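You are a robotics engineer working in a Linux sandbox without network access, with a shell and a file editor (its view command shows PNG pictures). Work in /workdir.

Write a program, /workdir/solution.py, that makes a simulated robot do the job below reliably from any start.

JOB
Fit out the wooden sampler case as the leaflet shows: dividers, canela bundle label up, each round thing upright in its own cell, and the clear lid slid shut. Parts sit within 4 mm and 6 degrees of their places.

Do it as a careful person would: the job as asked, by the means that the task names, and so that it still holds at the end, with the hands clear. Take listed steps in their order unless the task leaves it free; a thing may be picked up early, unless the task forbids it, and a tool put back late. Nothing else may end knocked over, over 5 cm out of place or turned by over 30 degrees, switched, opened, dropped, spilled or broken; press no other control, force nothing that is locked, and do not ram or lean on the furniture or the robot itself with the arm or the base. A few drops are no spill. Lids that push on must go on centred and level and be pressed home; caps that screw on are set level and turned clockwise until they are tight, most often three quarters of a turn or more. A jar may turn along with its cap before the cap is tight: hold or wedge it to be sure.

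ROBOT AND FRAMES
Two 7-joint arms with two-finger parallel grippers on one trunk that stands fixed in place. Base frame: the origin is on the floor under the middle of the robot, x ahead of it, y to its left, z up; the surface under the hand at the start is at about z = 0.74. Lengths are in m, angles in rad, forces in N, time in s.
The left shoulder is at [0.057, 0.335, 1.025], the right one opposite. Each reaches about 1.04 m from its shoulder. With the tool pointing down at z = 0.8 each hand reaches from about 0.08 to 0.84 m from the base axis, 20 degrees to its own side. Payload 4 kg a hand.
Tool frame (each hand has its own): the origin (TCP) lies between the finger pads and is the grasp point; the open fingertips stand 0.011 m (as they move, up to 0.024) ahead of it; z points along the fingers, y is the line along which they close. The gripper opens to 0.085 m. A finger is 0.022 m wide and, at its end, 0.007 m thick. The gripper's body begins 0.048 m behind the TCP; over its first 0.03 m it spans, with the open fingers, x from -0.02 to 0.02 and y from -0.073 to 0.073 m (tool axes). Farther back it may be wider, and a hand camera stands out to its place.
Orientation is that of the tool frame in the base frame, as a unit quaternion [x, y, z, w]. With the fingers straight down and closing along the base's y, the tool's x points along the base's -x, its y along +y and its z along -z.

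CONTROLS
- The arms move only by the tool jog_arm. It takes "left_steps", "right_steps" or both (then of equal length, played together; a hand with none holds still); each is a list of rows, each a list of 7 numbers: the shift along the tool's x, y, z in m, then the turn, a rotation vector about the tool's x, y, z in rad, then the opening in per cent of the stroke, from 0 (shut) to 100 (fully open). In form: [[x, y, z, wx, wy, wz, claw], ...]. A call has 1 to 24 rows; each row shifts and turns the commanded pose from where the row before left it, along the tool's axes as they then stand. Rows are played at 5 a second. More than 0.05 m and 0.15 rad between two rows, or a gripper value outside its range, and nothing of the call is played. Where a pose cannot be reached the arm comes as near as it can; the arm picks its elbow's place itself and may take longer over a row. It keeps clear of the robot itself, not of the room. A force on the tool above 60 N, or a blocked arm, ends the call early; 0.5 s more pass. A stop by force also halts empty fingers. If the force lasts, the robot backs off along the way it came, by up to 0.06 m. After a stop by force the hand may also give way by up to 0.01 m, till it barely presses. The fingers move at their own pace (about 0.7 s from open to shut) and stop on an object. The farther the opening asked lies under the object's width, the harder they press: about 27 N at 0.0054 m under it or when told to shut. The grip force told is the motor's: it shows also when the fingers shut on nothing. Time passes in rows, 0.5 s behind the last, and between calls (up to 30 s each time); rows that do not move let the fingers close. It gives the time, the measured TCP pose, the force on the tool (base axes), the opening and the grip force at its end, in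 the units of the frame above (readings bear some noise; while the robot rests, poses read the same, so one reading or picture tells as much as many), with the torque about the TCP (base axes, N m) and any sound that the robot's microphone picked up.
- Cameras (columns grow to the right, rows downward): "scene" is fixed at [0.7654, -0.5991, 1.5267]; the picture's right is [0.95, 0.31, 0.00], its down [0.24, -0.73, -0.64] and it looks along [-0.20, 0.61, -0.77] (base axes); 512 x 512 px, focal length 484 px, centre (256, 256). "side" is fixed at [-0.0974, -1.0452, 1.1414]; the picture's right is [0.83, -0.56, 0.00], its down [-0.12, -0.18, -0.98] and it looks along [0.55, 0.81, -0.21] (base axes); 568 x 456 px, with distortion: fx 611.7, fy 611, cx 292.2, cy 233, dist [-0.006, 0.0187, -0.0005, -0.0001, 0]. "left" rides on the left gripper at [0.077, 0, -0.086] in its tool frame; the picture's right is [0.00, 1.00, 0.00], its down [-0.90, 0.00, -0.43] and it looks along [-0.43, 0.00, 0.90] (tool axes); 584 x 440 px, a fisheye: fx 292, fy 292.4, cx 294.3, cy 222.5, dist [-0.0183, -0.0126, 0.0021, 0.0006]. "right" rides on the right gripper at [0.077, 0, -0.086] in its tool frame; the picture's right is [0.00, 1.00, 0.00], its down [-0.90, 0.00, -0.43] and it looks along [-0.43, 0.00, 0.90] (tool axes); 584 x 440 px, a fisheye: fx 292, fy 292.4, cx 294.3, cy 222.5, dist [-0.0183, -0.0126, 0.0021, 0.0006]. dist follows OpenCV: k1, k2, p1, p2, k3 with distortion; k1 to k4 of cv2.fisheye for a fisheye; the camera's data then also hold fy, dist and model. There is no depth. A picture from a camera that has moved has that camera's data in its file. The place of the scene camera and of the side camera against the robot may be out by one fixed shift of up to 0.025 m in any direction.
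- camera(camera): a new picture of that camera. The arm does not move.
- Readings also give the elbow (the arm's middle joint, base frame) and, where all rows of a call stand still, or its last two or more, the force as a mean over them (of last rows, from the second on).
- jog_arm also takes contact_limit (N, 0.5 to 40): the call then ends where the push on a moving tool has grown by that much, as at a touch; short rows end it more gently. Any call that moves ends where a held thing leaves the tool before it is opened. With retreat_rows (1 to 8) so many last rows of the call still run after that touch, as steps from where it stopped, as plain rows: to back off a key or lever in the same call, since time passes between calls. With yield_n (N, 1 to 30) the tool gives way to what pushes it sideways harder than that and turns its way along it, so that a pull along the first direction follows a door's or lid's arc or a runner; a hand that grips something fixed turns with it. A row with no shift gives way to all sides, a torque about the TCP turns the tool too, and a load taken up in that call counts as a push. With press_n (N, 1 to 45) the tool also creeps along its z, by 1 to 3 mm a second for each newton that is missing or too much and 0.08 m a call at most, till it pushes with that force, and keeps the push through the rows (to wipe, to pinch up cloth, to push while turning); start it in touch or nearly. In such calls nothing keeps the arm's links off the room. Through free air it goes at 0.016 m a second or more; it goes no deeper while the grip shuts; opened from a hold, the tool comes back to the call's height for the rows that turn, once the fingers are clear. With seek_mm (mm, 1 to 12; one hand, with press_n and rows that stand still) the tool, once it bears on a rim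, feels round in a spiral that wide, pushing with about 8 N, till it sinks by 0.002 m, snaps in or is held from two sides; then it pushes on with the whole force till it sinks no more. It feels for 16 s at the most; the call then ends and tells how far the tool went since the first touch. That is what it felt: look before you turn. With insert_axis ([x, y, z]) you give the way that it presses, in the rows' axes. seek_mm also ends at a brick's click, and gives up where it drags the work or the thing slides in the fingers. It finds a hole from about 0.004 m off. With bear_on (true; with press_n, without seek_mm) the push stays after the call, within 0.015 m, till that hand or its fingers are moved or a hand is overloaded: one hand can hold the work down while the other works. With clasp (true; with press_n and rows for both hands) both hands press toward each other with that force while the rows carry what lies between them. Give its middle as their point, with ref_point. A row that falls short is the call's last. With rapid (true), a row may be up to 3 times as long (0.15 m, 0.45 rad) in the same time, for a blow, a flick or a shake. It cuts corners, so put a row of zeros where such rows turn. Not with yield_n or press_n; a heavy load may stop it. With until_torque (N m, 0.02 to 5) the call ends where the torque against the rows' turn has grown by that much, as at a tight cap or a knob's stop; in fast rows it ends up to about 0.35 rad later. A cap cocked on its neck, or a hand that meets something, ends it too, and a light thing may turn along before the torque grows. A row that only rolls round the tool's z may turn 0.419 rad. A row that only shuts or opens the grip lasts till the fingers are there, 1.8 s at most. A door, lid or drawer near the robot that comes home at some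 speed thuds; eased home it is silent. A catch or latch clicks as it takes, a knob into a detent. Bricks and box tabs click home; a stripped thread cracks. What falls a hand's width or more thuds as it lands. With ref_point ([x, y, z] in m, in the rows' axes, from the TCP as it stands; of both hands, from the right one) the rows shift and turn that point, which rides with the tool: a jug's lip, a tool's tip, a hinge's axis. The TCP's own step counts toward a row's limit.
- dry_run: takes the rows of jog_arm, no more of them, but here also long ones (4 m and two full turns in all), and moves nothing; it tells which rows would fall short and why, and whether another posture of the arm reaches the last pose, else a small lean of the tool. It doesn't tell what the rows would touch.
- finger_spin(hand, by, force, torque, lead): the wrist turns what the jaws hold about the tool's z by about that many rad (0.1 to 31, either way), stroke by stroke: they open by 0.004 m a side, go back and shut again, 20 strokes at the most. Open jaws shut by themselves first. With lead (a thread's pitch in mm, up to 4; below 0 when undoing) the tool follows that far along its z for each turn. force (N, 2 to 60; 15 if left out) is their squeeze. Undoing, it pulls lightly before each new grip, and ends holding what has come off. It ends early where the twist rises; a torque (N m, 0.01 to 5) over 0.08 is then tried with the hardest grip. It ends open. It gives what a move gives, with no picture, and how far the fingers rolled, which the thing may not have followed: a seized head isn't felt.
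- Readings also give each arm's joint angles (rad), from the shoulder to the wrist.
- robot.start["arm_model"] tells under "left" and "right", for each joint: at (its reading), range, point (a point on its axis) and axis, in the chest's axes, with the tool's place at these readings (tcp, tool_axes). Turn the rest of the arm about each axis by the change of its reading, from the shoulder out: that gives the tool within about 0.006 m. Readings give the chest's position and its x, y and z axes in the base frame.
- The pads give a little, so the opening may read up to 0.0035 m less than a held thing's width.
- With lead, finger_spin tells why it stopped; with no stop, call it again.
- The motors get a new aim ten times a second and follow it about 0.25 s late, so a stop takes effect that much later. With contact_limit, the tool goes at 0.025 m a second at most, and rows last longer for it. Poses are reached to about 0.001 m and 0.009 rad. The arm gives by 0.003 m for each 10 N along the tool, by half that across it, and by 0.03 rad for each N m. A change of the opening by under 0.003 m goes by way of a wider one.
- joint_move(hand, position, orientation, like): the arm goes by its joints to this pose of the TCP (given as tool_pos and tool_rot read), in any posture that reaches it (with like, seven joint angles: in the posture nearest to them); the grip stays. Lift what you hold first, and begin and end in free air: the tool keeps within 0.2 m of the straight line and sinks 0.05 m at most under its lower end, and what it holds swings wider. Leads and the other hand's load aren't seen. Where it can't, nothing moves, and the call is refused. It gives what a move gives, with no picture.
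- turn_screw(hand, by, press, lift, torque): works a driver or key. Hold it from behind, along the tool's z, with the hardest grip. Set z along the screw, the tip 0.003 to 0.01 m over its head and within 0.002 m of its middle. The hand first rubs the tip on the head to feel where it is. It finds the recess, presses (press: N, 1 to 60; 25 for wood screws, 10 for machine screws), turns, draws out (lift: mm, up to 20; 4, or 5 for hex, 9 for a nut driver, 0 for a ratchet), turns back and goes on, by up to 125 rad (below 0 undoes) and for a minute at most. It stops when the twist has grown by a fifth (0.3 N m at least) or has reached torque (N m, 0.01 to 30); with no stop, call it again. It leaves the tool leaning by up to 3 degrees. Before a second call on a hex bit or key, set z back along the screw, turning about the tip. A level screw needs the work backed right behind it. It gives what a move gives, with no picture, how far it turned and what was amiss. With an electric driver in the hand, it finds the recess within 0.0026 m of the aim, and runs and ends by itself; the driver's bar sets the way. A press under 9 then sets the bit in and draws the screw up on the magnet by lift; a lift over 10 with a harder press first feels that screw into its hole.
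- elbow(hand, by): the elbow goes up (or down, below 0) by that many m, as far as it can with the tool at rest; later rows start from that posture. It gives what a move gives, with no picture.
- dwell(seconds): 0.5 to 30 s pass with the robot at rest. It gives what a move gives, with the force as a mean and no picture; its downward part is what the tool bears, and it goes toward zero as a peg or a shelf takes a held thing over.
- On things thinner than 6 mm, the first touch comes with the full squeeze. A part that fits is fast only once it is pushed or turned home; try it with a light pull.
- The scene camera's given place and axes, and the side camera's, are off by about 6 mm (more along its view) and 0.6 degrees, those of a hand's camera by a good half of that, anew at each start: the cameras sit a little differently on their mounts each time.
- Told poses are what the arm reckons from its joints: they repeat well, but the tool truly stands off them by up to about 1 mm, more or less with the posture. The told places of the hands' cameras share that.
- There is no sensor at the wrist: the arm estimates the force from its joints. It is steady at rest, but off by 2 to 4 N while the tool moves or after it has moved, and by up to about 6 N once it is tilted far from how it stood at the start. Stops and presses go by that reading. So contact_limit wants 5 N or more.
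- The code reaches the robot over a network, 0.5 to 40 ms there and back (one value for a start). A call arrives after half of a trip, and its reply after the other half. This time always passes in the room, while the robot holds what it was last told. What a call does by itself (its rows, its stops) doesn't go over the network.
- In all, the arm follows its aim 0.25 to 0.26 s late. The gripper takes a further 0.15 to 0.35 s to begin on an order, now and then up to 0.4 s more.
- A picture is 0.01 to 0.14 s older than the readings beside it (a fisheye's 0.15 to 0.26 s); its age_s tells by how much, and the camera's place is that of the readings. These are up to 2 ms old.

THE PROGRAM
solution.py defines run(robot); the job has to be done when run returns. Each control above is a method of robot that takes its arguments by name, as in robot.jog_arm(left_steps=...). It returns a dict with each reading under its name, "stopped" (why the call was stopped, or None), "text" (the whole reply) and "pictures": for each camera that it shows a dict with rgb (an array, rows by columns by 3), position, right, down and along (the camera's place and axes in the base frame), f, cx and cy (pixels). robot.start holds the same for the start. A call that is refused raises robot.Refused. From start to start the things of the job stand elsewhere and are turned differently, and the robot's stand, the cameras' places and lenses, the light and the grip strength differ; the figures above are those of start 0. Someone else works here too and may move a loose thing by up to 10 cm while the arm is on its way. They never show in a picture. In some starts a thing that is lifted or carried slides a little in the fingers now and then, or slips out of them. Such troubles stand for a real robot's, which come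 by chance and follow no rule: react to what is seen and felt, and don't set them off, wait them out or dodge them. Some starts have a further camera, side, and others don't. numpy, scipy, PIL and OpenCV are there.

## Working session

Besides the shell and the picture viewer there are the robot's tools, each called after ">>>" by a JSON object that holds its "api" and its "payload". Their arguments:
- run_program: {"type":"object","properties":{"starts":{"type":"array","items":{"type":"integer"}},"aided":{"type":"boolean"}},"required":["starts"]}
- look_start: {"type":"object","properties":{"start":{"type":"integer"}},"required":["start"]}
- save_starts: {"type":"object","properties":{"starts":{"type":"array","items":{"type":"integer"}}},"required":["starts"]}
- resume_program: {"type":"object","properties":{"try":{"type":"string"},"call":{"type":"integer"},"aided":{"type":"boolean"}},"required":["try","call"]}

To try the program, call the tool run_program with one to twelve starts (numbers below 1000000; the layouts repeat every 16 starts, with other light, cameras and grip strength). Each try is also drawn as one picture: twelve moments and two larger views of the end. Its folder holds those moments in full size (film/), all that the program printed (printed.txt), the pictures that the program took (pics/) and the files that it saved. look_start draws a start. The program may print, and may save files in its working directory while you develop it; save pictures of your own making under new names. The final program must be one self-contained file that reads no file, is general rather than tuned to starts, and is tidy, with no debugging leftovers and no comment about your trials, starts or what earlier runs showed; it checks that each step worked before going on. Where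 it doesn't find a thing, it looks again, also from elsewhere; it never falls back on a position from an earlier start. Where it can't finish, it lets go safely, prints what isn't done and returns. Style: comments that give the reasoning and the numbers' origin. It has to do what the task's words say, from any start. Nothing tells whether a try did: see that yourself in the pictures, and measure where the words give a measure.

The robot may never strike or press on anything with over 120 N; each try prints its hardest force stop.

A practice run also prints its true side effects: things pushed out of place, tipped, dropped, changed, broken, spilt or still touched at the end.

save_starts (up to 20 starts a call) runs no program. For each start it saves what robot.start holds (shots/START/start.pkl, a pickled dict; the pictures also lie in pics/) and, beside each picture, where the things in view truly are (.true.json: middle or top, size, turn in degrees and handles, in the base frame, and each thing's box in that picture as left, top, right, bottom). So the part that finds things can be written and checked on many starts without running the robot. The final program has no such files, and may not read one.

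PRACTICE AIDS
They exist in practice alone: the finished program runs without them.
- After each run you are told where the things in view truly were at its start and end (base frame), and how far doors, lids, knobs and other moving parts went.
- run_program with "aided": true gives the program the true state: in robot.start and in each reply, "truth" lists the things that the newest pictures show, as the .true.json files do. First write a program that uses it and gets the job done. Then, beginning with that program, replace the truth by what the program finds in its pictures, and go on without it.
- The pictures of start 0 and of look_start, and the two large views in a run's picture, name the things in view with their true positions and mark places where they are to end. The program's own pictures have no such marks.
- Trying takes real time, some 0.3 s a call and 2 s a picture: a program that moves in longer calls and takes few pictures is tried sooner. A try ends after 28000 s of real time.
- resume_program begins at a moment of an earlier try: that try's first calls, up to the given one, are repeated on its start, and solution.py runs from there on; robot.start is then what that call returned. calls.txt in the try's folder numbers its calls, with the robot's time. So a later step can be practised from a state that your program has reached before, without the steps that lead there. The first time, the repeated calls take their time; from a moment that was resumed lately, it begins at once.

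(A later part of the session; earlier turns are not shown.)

View /tmp/m.png

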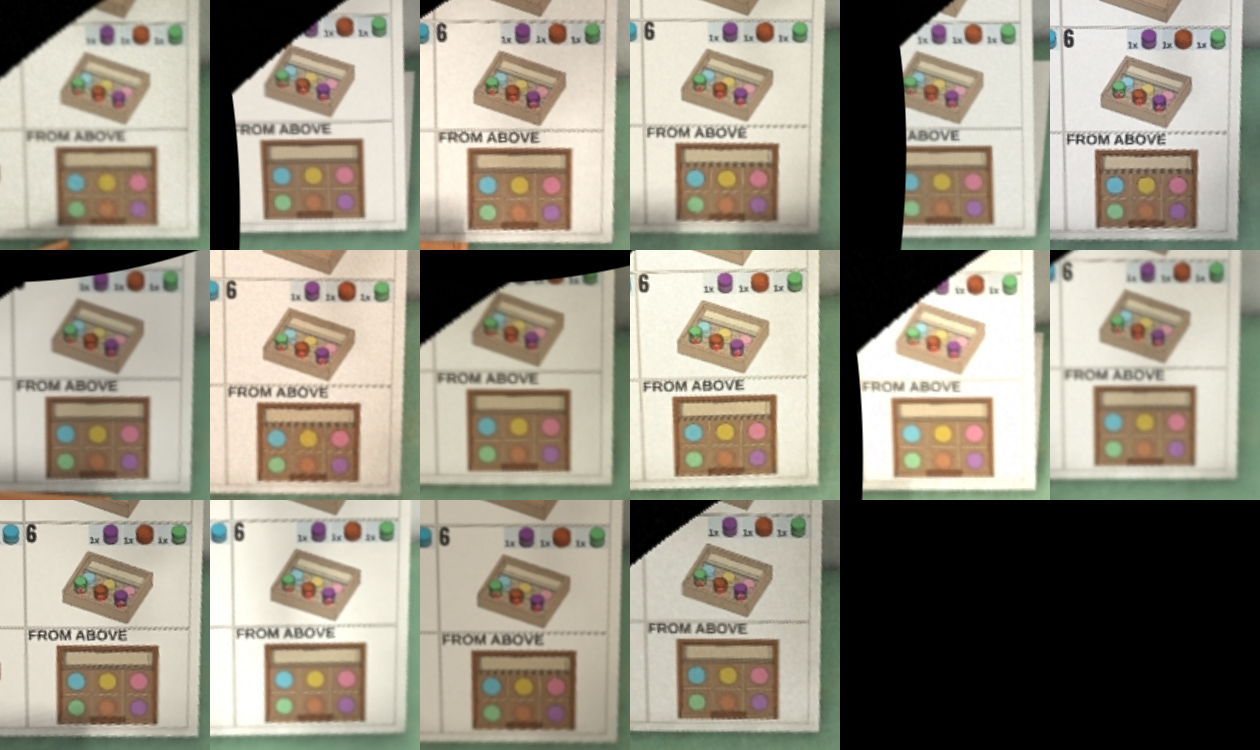

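>>> {"api": "run_program", "payload": {"starts": [312,313,314,315,316,317,318,319]}}

```text
start 312: the program ran to its end; ended at 566 s after 326 calls; force stops 0; side effects: none; picture: runs/036_start312/film.png
truly, at the start (base frame, m): wooden sampler case middle [0.661, 0.054, 0.768], turned -14.0 degrees; plain long divider middle [0.731, 0.345, 0.76], turned -84.0 degrees; slotted long divider middle [0.695, 0.342, 0.76], turned -84.0 degrees; short divider middle [0.659, 0.338, 0.76], turned -84.0 degrees; short divider middle [0.623, 0.334, 0.76], turned -84.0 degrees; copal resin tin middle [0.532, 0.3, 0.756], turned 63.0 degrees; mirra resin tin middle [0.493, 0.196, 0.756], turned 141.0 degrees; rosa resin tin middle [0.636, 0.5, 0.756], turned 150.0 degrees; champa cone tub middle [0.471, 0.077, 0.758], turned 88.0 degrees; clay cone burner middle [0.563, 0.23, 0.755], turned 118.0 degrees; pino cone tub middle [0.739, 0.198, 0.758], turned 0.0 degrees; canela bar bundle middle [0.796, -0.246, 0.757], turned -177.0 degrees; clear sliding lid middle [0.596, -0.229, 0.749], turned 131.0 degrees; divider holder middle [0.677, 0.34, 0.748], turned -84.0 degrees
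truly, at the end (base frame, m): wooden sampler case middle [0.599, 0.029, 0.768], turned -13.0 degrees; plain long divider middle [0.607, 0.065, 0.758], turned -13.0 degrees; slotted long divider middle [0.594, 0.009, 0.758], turned -13.0 degrees; short divider middle [0.563, 0.016, 0.758], turned -103.0 degrees; short divider middle [0.625, 0.002, 0.758], turned -103.0 degrees; copal resin tin middle [0.539, 0.053, 0.762], turned 59.0 degrees; mirra resin tin middle [0.601, 0.037, 0.762], turned 68.0 degrees; rosa resin tin middle [0.663, 0.022, 0.762], turned 70.0 degrees; champa cone tub middle [0.528, -0.003, 0.764], turned -39.0 degrees; clay cone burner middle [0.588, -0.018, 0.761], turned 62.0 degrees; pino cone tub middle [0.65, -0.032, 0.764], turned -51.0 degrees; canela bar bundle middle [0.614, 0.085, 0.763], turned 77.0 degrees; clear sliding lid middle [0.598, 0.025, 0.795], turned -13.0 degrees; rosa bar bundle middle [0.563, -0.687, 0.753], turned -90.0 degrees; pino bar bundle middle [0.563, -0.753, 0.753], turned -90.0 degrees; divider holder middle [0.677, 0.34, 0.748], turned -84.0 degrees
Setback: the lid has slipped out.
The case is fitted out and shut.

start 313: the program ran to its end; ended at 612 s after 335 calls; force stops 0; side effects: none; picture: runs/036_start313/film.png
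truly, at the start (base frame, m): wooden sampler case middle [0.593, 0.043, 0.768], turned -100.0 degrees; plain long divider middle [0.666, 0.302, 0.76], turned -102.0 degrees; slotted long divider middle [0.631, 0.309, 0.76], turned -102.0 degrees; short divider middle [0.596, 0.317, 0.76], turned -102.0 degrees; short divider middle [0.56, 0.324, 0.76], turned -102.0 degrees; copal resin tin middle [0.517, 0.485, 0.756], turned -166.0 degrees; mirra resin tin middle [0.479, 0.218, 0.756], turned -107.0 degrees; rosa resin tin middle [0.436, 0.126, 0.756], turned -94.0 degrees; champa cone tub middle [0.462, 0.358, 0.758], turned -8.0 degrees; clay cone burner middle [0.609, 0.444, 0.755], turned 77.0 degrees; pino cone tub middle [0.415, 0.013, 0.758], turned 172.0 degrees; canela bar bundle middle [0.677, -0.314, 0.757], turned 67.0 degrees; clear sliding lid middle [0.475, -0.217, 0.749], turned -99.0 degrees; divider holder middle [0.613, 0.313, 0.748], turned -102.0 degrees; leaflet middle [0.816, 0.04, 0.873], turned -89.0 degrees
truly, at the end (base frame, m): wooden sampler case middle [0.593, 0.04, 0.768], turned -101.0 degrees; plain long divider middle [0.63, 0.033, 0.758], turned 80.0 degrees; slotted long divider middle [0.574, 0.044, 0.758], turned 79.0 degrees; short divider middle [0.579, 0.075, 0.758], turned 170.0 degrees; short divider middle [0.567, 0.013, 0.758], turned 170.0 degrees; copal resin tin middle [0.613, 0.1, 0.762], turned 126.0 degrees; mirra resin tin middle [0.602, 0.039, 0.762], turned -104.0 degrees; rosa resin tin middle [0.59, -0.024, 0.762], turned -125.0 degrees; champa cone tub middle [0.559, 0.109, 0.764], turned -57.0 degrees; clay cone burner middle [0.545, 0.049, 0.761], turned 29.0 degrees; pino cone tub middle [0.535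, -0.013, 0.764], turned -129.0 degrees; canela bar bundle middle [0.65, 0.029, 0.763], turned 169.0 degrees; clear sliding lid middle [0.589, 0.041, 0.795], turned -101.0 degrees; rosa bar bundle middle [0.463, -0.687, 0.753], turned -90.0 degrees; pino bar bundle middle [0.463, -0.753, 0.753], turned -90.0 degrees; divider holder middle [0.617, 0.312, 0.748], turned -102.0 degrees
Setback: the left short divider has slipped out.
Setback: the lid is not where it was.
The case is fitted out and shut.

start 314: the program ran to its end; ended at 537 s after 303 calls; force stops 0; side effects: none; picture: runs/036_start314/film.png
truly, at the start (base frame, m): wooden sampler case middle [0.635, 0.075, 0.768], turned -178.0 degrees; plain long divider middle [0.732, 0.348, 0.76], turned -91.0 degrees; slotted long divider middle [0.696, 0.348, 0.76], turned -91.0 degrees; short divider middle [0.66, 0.349, 0.76], turned -91.0 degrees; short divider middle [0.624, 0.35, 0.76], turned -91.0 degrees; copal resin tin middle [0.474, 0.229, 0.756], turned -40.0 degrees; mirra resin tin middle [0.593, 0.219, 0.756], turned 106.0 degrees; rosa resin tin middle [0.442, 0.401, 0.756], turned -142.0 degrees; champa cone tub middle [0.722, 0.515, 0.758], turned 128.0 degrees; clay cone burner middle [0.474, 0.564, 0.755], turned 56.0 degrees; pino cone tub middle [0.552, 0.466, 0.758], turned -88.0 degrees; canela bar bundle middle [0.694, -0.153, 0.757], turned -18.0 degrees; clear sliding lid middle [0.504, -0.156, 0.749], turned -92.0 degrees; divider holder middle [0.678, 0.349, 0.748], turned -91.0 degrees
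truly, at the end (base frame, m): wooden sampler case middle [0.634, 0.075, 0.768], turned -178.0 degrees; plain long divider middle [0.636, 0.038, 0.758], turned -178.0 degrees; slotted long divider middle [0.633, 0.095, 0.758], turned -178.0 degrees; short divider middle [0.665, 0.096, 0.758], turned 92.0 degrees; short divider middle [0.602, 0.094, 0.758], turned 92.0 degrees; copal resin tin middle [0.699, 0.068, 0.762], turned -51.0 degrees; mirra resin tin middle [0.635, 0.066, 0.762], turned 95.0 degrees; rosa resin tin middle [0.571, 0.063, 0.762], turned 179.0 degrees; champa cone tub middle [0.695, 0.125, 0.764], turned 170.0 degrees; clay cone burner middle [0.633, 0.124, 0.761], turned 31.0 degrees; pino cone tub middle [0.571, 0.119, 0.764], turned -151.0 degrees; canela bar bundle middle [0.637, 0.016, 0.763], turned -87.0 degrees; clear sliding lid middle [0.634, 0.079, 0.795], turned -177.0 degrees; rosa bar bundle middle [0.513, -0.637, 0.753], turned -90.0 degrees; pino bar bundle middle [0.513, -0.703, 0.753], turned -90.0 degrees; copal bar bundle middle [0.513, -0.769, 0.753], turned -90.0 degrees
Setback: the copal tin is not in its place.
The case is fitted out and shut.

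start 315: the program ran to its end; ended at 497 s after 294 calls; force stops 0; side effects: none; picture: runs/036_start315/film.png
truly, at the start (base frame, m): wooden sampler case middle [0.661, 0.042, 0.768], turned -180.0 degrees; plain long divider middle [0.721, 0.266, 0.76], turned -104.0 degrees; slotted long divider middle [0.686, 0.275, 0.76], turned -104.0 degrees; short divider middle [0.651, 0.284, 0.76], turned -104.0 degrees; short divider middle [0.616, 0.293, 0.76], turned -104.0 degrees; copal resin tin middle [0.451, 0.424, 0.756], turned 127.0 degrees; mirra resin tin middle [0.424, 0.262, 0.756], turned -127.0 degrees; rosa resin tin middle [0.568, 0.469, 0.756], turned 96.0 degrees; champa cone tub middle [0.467, -0.003, 0.758], turned 85.0 degrees; clay cone burner middle [0.423, 0.34, 0.755], turned 8.0 degrees; pino cone tub middle [0.536, 0.198, 0.758], turned -76.0 degrees; canela bar bundle middle [0.7, -0.32, 0.757], turned 157.0 degrees; clear sliding lid middle [0.492, -0.227, 0.749], turned 88.0 degrees; divider holder middle [0.669, 0.279, 0.748], turned -104.0 degrees
truly, at the end (base frame, m): wooden sampler case middle [0.66, 0.043, 0.768], turned 180.0 degrees; plain long divider middle [0.66, 0.006, 0.758], turned 180.0 degrees; slotted long divider middle [0.66, 0.063, 0.758], turned 180.0 degrees; short divider middle [0.692, 0.063, 0.758], turned 90.0 degrees; short divider middle [0.629, 0.063, 0.758], turned -89.0 degrees; copal resin tin middle [0.723, 0.035, 0.762], turned 86.0 degrees; mirra resin tin middle [0.66, 0.035, 0.762], turned -119.0 degrees; rosa resin tin middle [0.597, 0.034, 0.762], turned -126.0 degrees; champa cone tub middle [0.723, 0.09, 0.764], turned 94.0 degrees; clay cone burner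 middle [0.66, 0.092, 0.761], turned -51.0 degrees; pino cone tub middle [0.598, 0.091, 0.764], turned -98.0 degrees; canela bar bundle middle [0.661, -0.014, 0.763], turned 90.0 degrees; clear sliding lid middle [0.66, 0.047, 0.795], turned 180.0 degrees; rosa bar bundle middle [0.513, -0.737, 0.753], turned -90.0 degrees; pino bar bundle middle [0.513, -0.803, 0.753], turned -90.0 degrees; divider holder middle [0.669, 0.279, 0.748], turned -104.0 degrees
The case is fitted out and shut.

start 316: the program ran to its end; ended at 727 s after 403 calls; force stops 0; side effects: none; picture: runs/036_start316/film.png
truly, at the start (base frame, m): wooden sampler case middle [0.613, -0.013, 0.768], turned 93.0 degrees; plain long divider middle [0.643, 0.303, 0.76], turned -89.0 degrees; slotted long divider middle [0.607, 0.303, 0.76], turned -89.0 degrees; short divider middle [0.571, 0.302, 0.76], turned -89.0 degrees; short divider middle [0.535, 0.302, 0.76], turned -89.0 degrees; copal resin tin middle [0.435, 0.315, 0.756], turned -47.0 degrees; mirra resin tin middle [0.523, 0.405, 0.756], turned 116.0 degrees; rosa resin tin middle [0.423, -0.007, 0.756], turned -33.0 degrees; champa cone tub middle [0.606, 0.158, 0.758], turned -71.0 degrees; clay cone burner middle [0.499, 0.188, 0.755], turned 15.0 degrees; pino cone tub middle [0.357, 0.107, 0.758], turned -45.0 degrees; canela bar bundle middle [0.654, -0.304, 0.757], turned -17.0 degrees; clear sliding lid middle [0.481, -0.32, 0.749], turned -70.0 degrees; divider holder middle [0.589, 0.303, 0.748], turned -89.0 degrees; leaflet middle [0.834, 0.013, 0.873], turned -90.0 degrees
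truly, at the end (base frame, m): wooden sampler case middle [0.557, 0.036, 0.768], turned 4.0 degrees; plain long divider middle [0.554, 0.074, 0.758], turned -176.0 degrees; slotted long divider middle [0.558, 0.017, 0.758], turned -176.0 degrees; short divider middle [0.527, 0.014, 0.758], turned -86.0 degrees; short divider middle [0.59, 0.019, 0.758], turned -85.0 degrees; copal resin tin middle [0.493, 0.04, 0.762], turned -65.0 degrees; mirra resin tin middle [0.557, 0.045, 0.762], turned 8.0 degrees; rosa resin tin middle [0.62, 0.051, 0.762], turned -41.0 degrees; champa cone tub middle [0.498, -0.016, 0.764], turned 166.0 degrees; clay cone burner middle [0.561, -0.011, 0.761], turned -53.0 degrees; pino cone tub middle [0.623, -0.006, 0.764], turned -109.0 degrees; canela bar bundle middle [0.553, 0.095, 0.763], turned -85.0 degrees; clear sliding lid middle [0.557, 0.032, 0.795], turned 4.0 degrees; rosa bar bundle middle [0.463, -0.737, 0.753], turned -90.0 degrees; divider holder middle [0.589, 0.303, 0.748], turned -89.0 degrees; pino bar bundle middle [0.463, -0.803, 0.753], turned -90.0 degrees
Setback: the clay burner has slipped out.
Setback: no hand can reach the lid.
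The case is fitted out and shut.

start 317: the program ran to its end; ended at 561 s after 311 calls; force stops 0; side effects: none; picture: runs/036_start317/film.png
truly, at the start (base frame, m): wooden sampler case middle [0.651, 0.054, 0.768], turned -89.0 degrees; plain long divider middle [0.803, 0.288, 0.76], turned -112.0 degrees; slotted long divider middle [0.77, 0.301, 0.76], turned -112.0 degrees; short divider middle [0.736, 0.315, 0.76], turned -112.0 degrees; short divider middle [0.703, 0.328, 0.76], turned -112.0 degrees; copal resin tin middle [0.499, 0.48, 0.756], turned 139.0 degrees; mirra resin tin middle [0.575, 0.234, 0.756], turned 140.0 degrees; rosa resin tin middle [0.434, -0.007, 0.756], turned 87.0 degrees; champa cone tub middle [0.431, 0.114, 0.758], turned -20.0 degrees; clay cone burner middle [0.569, 0.365, 0.755], turned -5.0 degrees; pino cone tub middle [0.468, 0.052, 0.758], turned 83.0 degrees; canela bar bundle middle [0.675, -0.317, 0.757], turned 10.0 degrees; clear sliding lid middle [0.48, -0.174, 0.749], turned -7.0 degrees; divider holder middle [0.753, 0.308, 0.748], turned -112.0 degrees
truly, at the end (base frame, m): wooden sampler case middle [0.59, 0.029, 0.768], turned -89.0 degrees; plain long divider middle [0.627, 0.03, 0.758], turned 91.0 degrees; slotted long divider middle [0.57, 0.028, 0.758], turned 91.0 degrees; short divider middle [0.569, 0.06, 0.758], turned -179.0 degrees; short divider middle [0.571, -0.003, 0.758], turned -178.0 degrees; copal resin tin middle [0.597, 0.094, 0.762], turned 85.0 degrees; mirra resin tin middle [0.598, 0.029, 0.762], turned 125.0 degrees; rosa resin tin middle [0.599, -0.035, 0.762], turned 112.0 degrees; champa cone tub middle [0.542, 0.09, 0.764], turned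 -26.0 degrees; clay cone burner middle [0.541, 0.028, 0.761], turned -34.0 degrees; pino cone tub middle [0.544, -0.035, 0.764], turned -59.0 degrees; canela bar bundle middle [0.648, 0.031, 0.763], turned -179.0 degrees; clear sliding lid middle [0.586, 0.029, 0.795], turned -89.0 degrees; rosa bar bundle middle [0.513, -0.687, 0.753], turned -90.0 degrees; pino bar bundle middle [0.513, -0.753, 0.753], turned -90.0 degrees; copal bar bundle middle [0.513, -0.819, 0.753], turned -90.0 degrees
The case is fitted out and shut.

start 318: the program ran to its end; ended at 632 s after 372 calls; force stops 0; side effects: none; picture: runs/036_start318/film.png
truly, at the start (base frame, m): wooden sampler case middle [0.564, 0.063, 0.768], turned -179.0 degrees; plain long divider middle [0.631, 0.255, 0.76], turned -111.0 degrees; slotted long divider middle [0.597, 0.268, 0.76], turned -111.0 degrees; short divider middle [0.564, 0.281, 0.76], turned -111.0 degrees; short divider middle [0.53, 0.293, 0.76], turned -111.0 degrees; copal resin tin middle [0.454, 0.208, 0.756], turned -129.0 degrees; mirra resin tin middle [0.415, 0.078, 0.756], turned 79.0 degrees; rosa resin tin middle [0.426, 0.296, 0.756], turned -50.0 degrees; champa cone tub middle [0.336, 0.357, 0.758], turned -167.0 degrees; clay cone burner middle [0.355, 0.12, 0.755], turned -179.0 degrees; pino cone tub middle [0.494, -0.079, 0.758], turned -130.0 degrees; canela bar bundle middle [0.585, -0.232, 0.757], turned 173.0 degrees; clear sliding lid middle [0.405, -0.236, 0.749], turned 179.0 degrees; divider holder middle [0.58, 0.274, 0.748], turned -111.0 degrees; leaflet middle [0.784, 0.013, 0.873], turned -90.0 degrees
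truly, at the end (base frame, m): wooden sampler case middle [0.478, -0.322, 0.768], turned -180.0 degrees; plain long divider middle [0.478, -0.358, 0.758], turned -180.0 degrees; slotted long divider middle [0.478, -0.302, 0.758], turned -180.0 degrees; short divider middle [0.51, -0.301, 0.758], turned 90.0 degrees; short divider middle [0.446, -0.302, 0.758], turned 90.0 degrees; copal resin tin middle [0.541, -0.33, 0.762], turned -96.0 degrees; mirra resin tin middle [0.478, -0.33, 0.762], turned -9.0 degrees; rosa resin tin middle [0.415, -0.332, 0.762], turned -93.0 degrees; champa cone tub middle [0.541, -0.275, 0.764], turned 61.0 degrees; clay cone burner middle [0.477, -0.274, 0.761], turned 152.0 degrees; pino cone tub middle [0.414, -0.277, 0.764], turned -61.0 degrees; canela bar bundle middle [0.478, -0.375, 0.763], turned 90.0 degrees; clear sliding lid middle [0.476, -0.216, 0.795], turned -178.0 degrees; rosa bar bundle middle [0.413, -0.737, 0.753], turned -90.0 degrees; divider holder middle [0.58, 0.274, 0.748], turned -111.0 degrees; pino bar bundle middle [0.413, -0.803, 0.753], turned -90.0 degrees
Setback: the rosa tin has slipped out.
Setback: the lid has jammed.
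Setback: the left arm fell short.
Setback: the case is not where it was.
Setback: the canela bundle is not in its place.
Setback: no hand can push the bundle.
Setback: no hand can push the bundle.
Setback: no hand can push the bundle.
Setback: no hand can push the bundle.
Setback: no hand can push the bundle.
Setback: no hand can push the bundle.
Setback: no hand can push the bundle.
Setback: no hand can push the bundle.
Setback: no hand can push the bundle.
Setback: no hand can push the bundle.
Setback: no hand can push the bundle.
Setback: no hand can push the bundle.
Setback: no hand can push the bundle.
Setback: no hand can push the bundle.
Setback: no hand can push the bundle.
Setback: no hand can push the bundle.
Setback: no hand can push the bundle.
Setback: no hand can push the bundle.
Not in place: canela bundle, lid.

start 319: the program ran to its end; ended at 558 s after 316 calls; force stops 0; side effects: none; picture: runs/036_start319/film.png
truly, at the start (base frame, m): wooden sampler case middle [0.658, 0.079, 0.768], turned 74.0 degrees; plain long divider middle [0.711, 0.305, 0.76], turned -105.0 degrees; slotted long divider middle [0.677, 0.315, 0.76], turned -105.0 degrees; short divider middle [0.642, 0.324, 0.76], turned -105.0 degrees; short divider middle [0.607, 0.334, 0.76], turned -105.0 degrees; copal resin tin middle [0.448, -0.039, 0.756], turned -128.0 degrees; mirra resin tin middle [0.536, 0.41, 0.756], turned -56.0 degrees; rosa resin tin middle [0.501, 0.331, 0.756], turned -175.0 degrees; champa cone tub middle [0.514, 0.233, 0.758], turned -2.0 degrees; clay cone burner middle [0.461, 0.483, 0.755], turned -99.0 degrees; pino cone tub middle [0.508, 0.072, 0.758], turned 100.0 degrees; canela bar bundle middle [0.708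, -0.155, 0.757], turned 178.0 degrees; clear sliding lid middle [0.523, -0.27, 0.749], turned -37.0 degrees; divider holder middle [0.659, 0.319, 0.748], turned -105.0 degrees
truly, at the end (base frame, m): wooden sampler case middle [0.632, -0.028, 0.768], turned 14.0 degrees; plain long divider middle [0.624, 0.009, 0.758], turned 14.0 degrees; slotted long divider middle [0.637, -0.047, 0.758], turned 14.0 degrees; short divider middle [0.606, -0.055, 0.758], turned 103.0 degrees; short divider middle [0.668, -0.04, 0.758], turned 104.0 degrees; copal resin tin middle [0.568, -0.036, 0.762], turned -127.0 degrees; mirra resin tin middle [0.63, -0.019, 0.762], turned -102.0 degrees; rosa resin tin middle [0.693, -0.005, 0.762], turned 165.0 degrees; champa cone tub middle [0.583, -0.089, 0.764], turned -102.0 degrees; clay cone burner middle [0.644, -0.075, 0.761], turned -160.0 degrees; pino cone tub middle [0.705, -0.06, 0.764], turned 120.0 degrees; canela bar bundle middle [0.619, 0.029, 0.763], turned 104.0 degrees; clear sliding lid middle [0.633, -0.032, 0.795], turned 14.0 degrees; rosa bar bundle middle [0.513, -0.687, 0.753], turned -90.0 degrees; pino bar bundle middle [0.513, -0.753, 0.753], turned -90.0 degrees; divider holder middle [0.66, 0.319, 0.748], turned -105.0 degrees
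The case is fitted out and shut.
```

```bash
cd /workdir; ls runs | tail -12; ls runs/036_start318 | head; cat runs/036_start318/printed.txt; wc -l runs/036_start318/calls.txt; ls runs/036_start318/pics | wc -l
```

```text
035_start245
035_start249
035_start252
035_start254
036_start312
036_start313
036_start314
036_start315
036_start316
036_start317
036_start318
036_start319
calls.txt
film
film.png
pics
printed.txt
solution.py
Setback: the rosa tin has slipped out.
Setback: the lid has jammed.
Setback: the left arm fell short.
Setback: the case is not where it was.
Setback: the canela bundle is not in its place.
Setback: no hand can push the bundle.
Setback: no hand can push the bundle.
Setback: no hand can push the bundle.
Setback: no hand can push the bundle.
Setback: no hand can push the bundle.
Setback: no hand can push the bundle.
Setback: no hand can push the bundle.
Setback: no hand can push the bundle.
Setback: no hand can push the bundle.
Setback: no hand can push the bundle.
Setback: no hand can push the bundle.
Setback: no hand can push the bundle.
Setback: no hand can push the bundle.
Setback: no hand can push the bundle.
Setback: no hand can push the bundle.
Setback: no hand can push the bundle.
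Setback: no hand can push the bundle.
Setback: no hand can push the bundle.
Not in place: canela bundle, lid.
372 runs/036_start318/calls.txt
216
```

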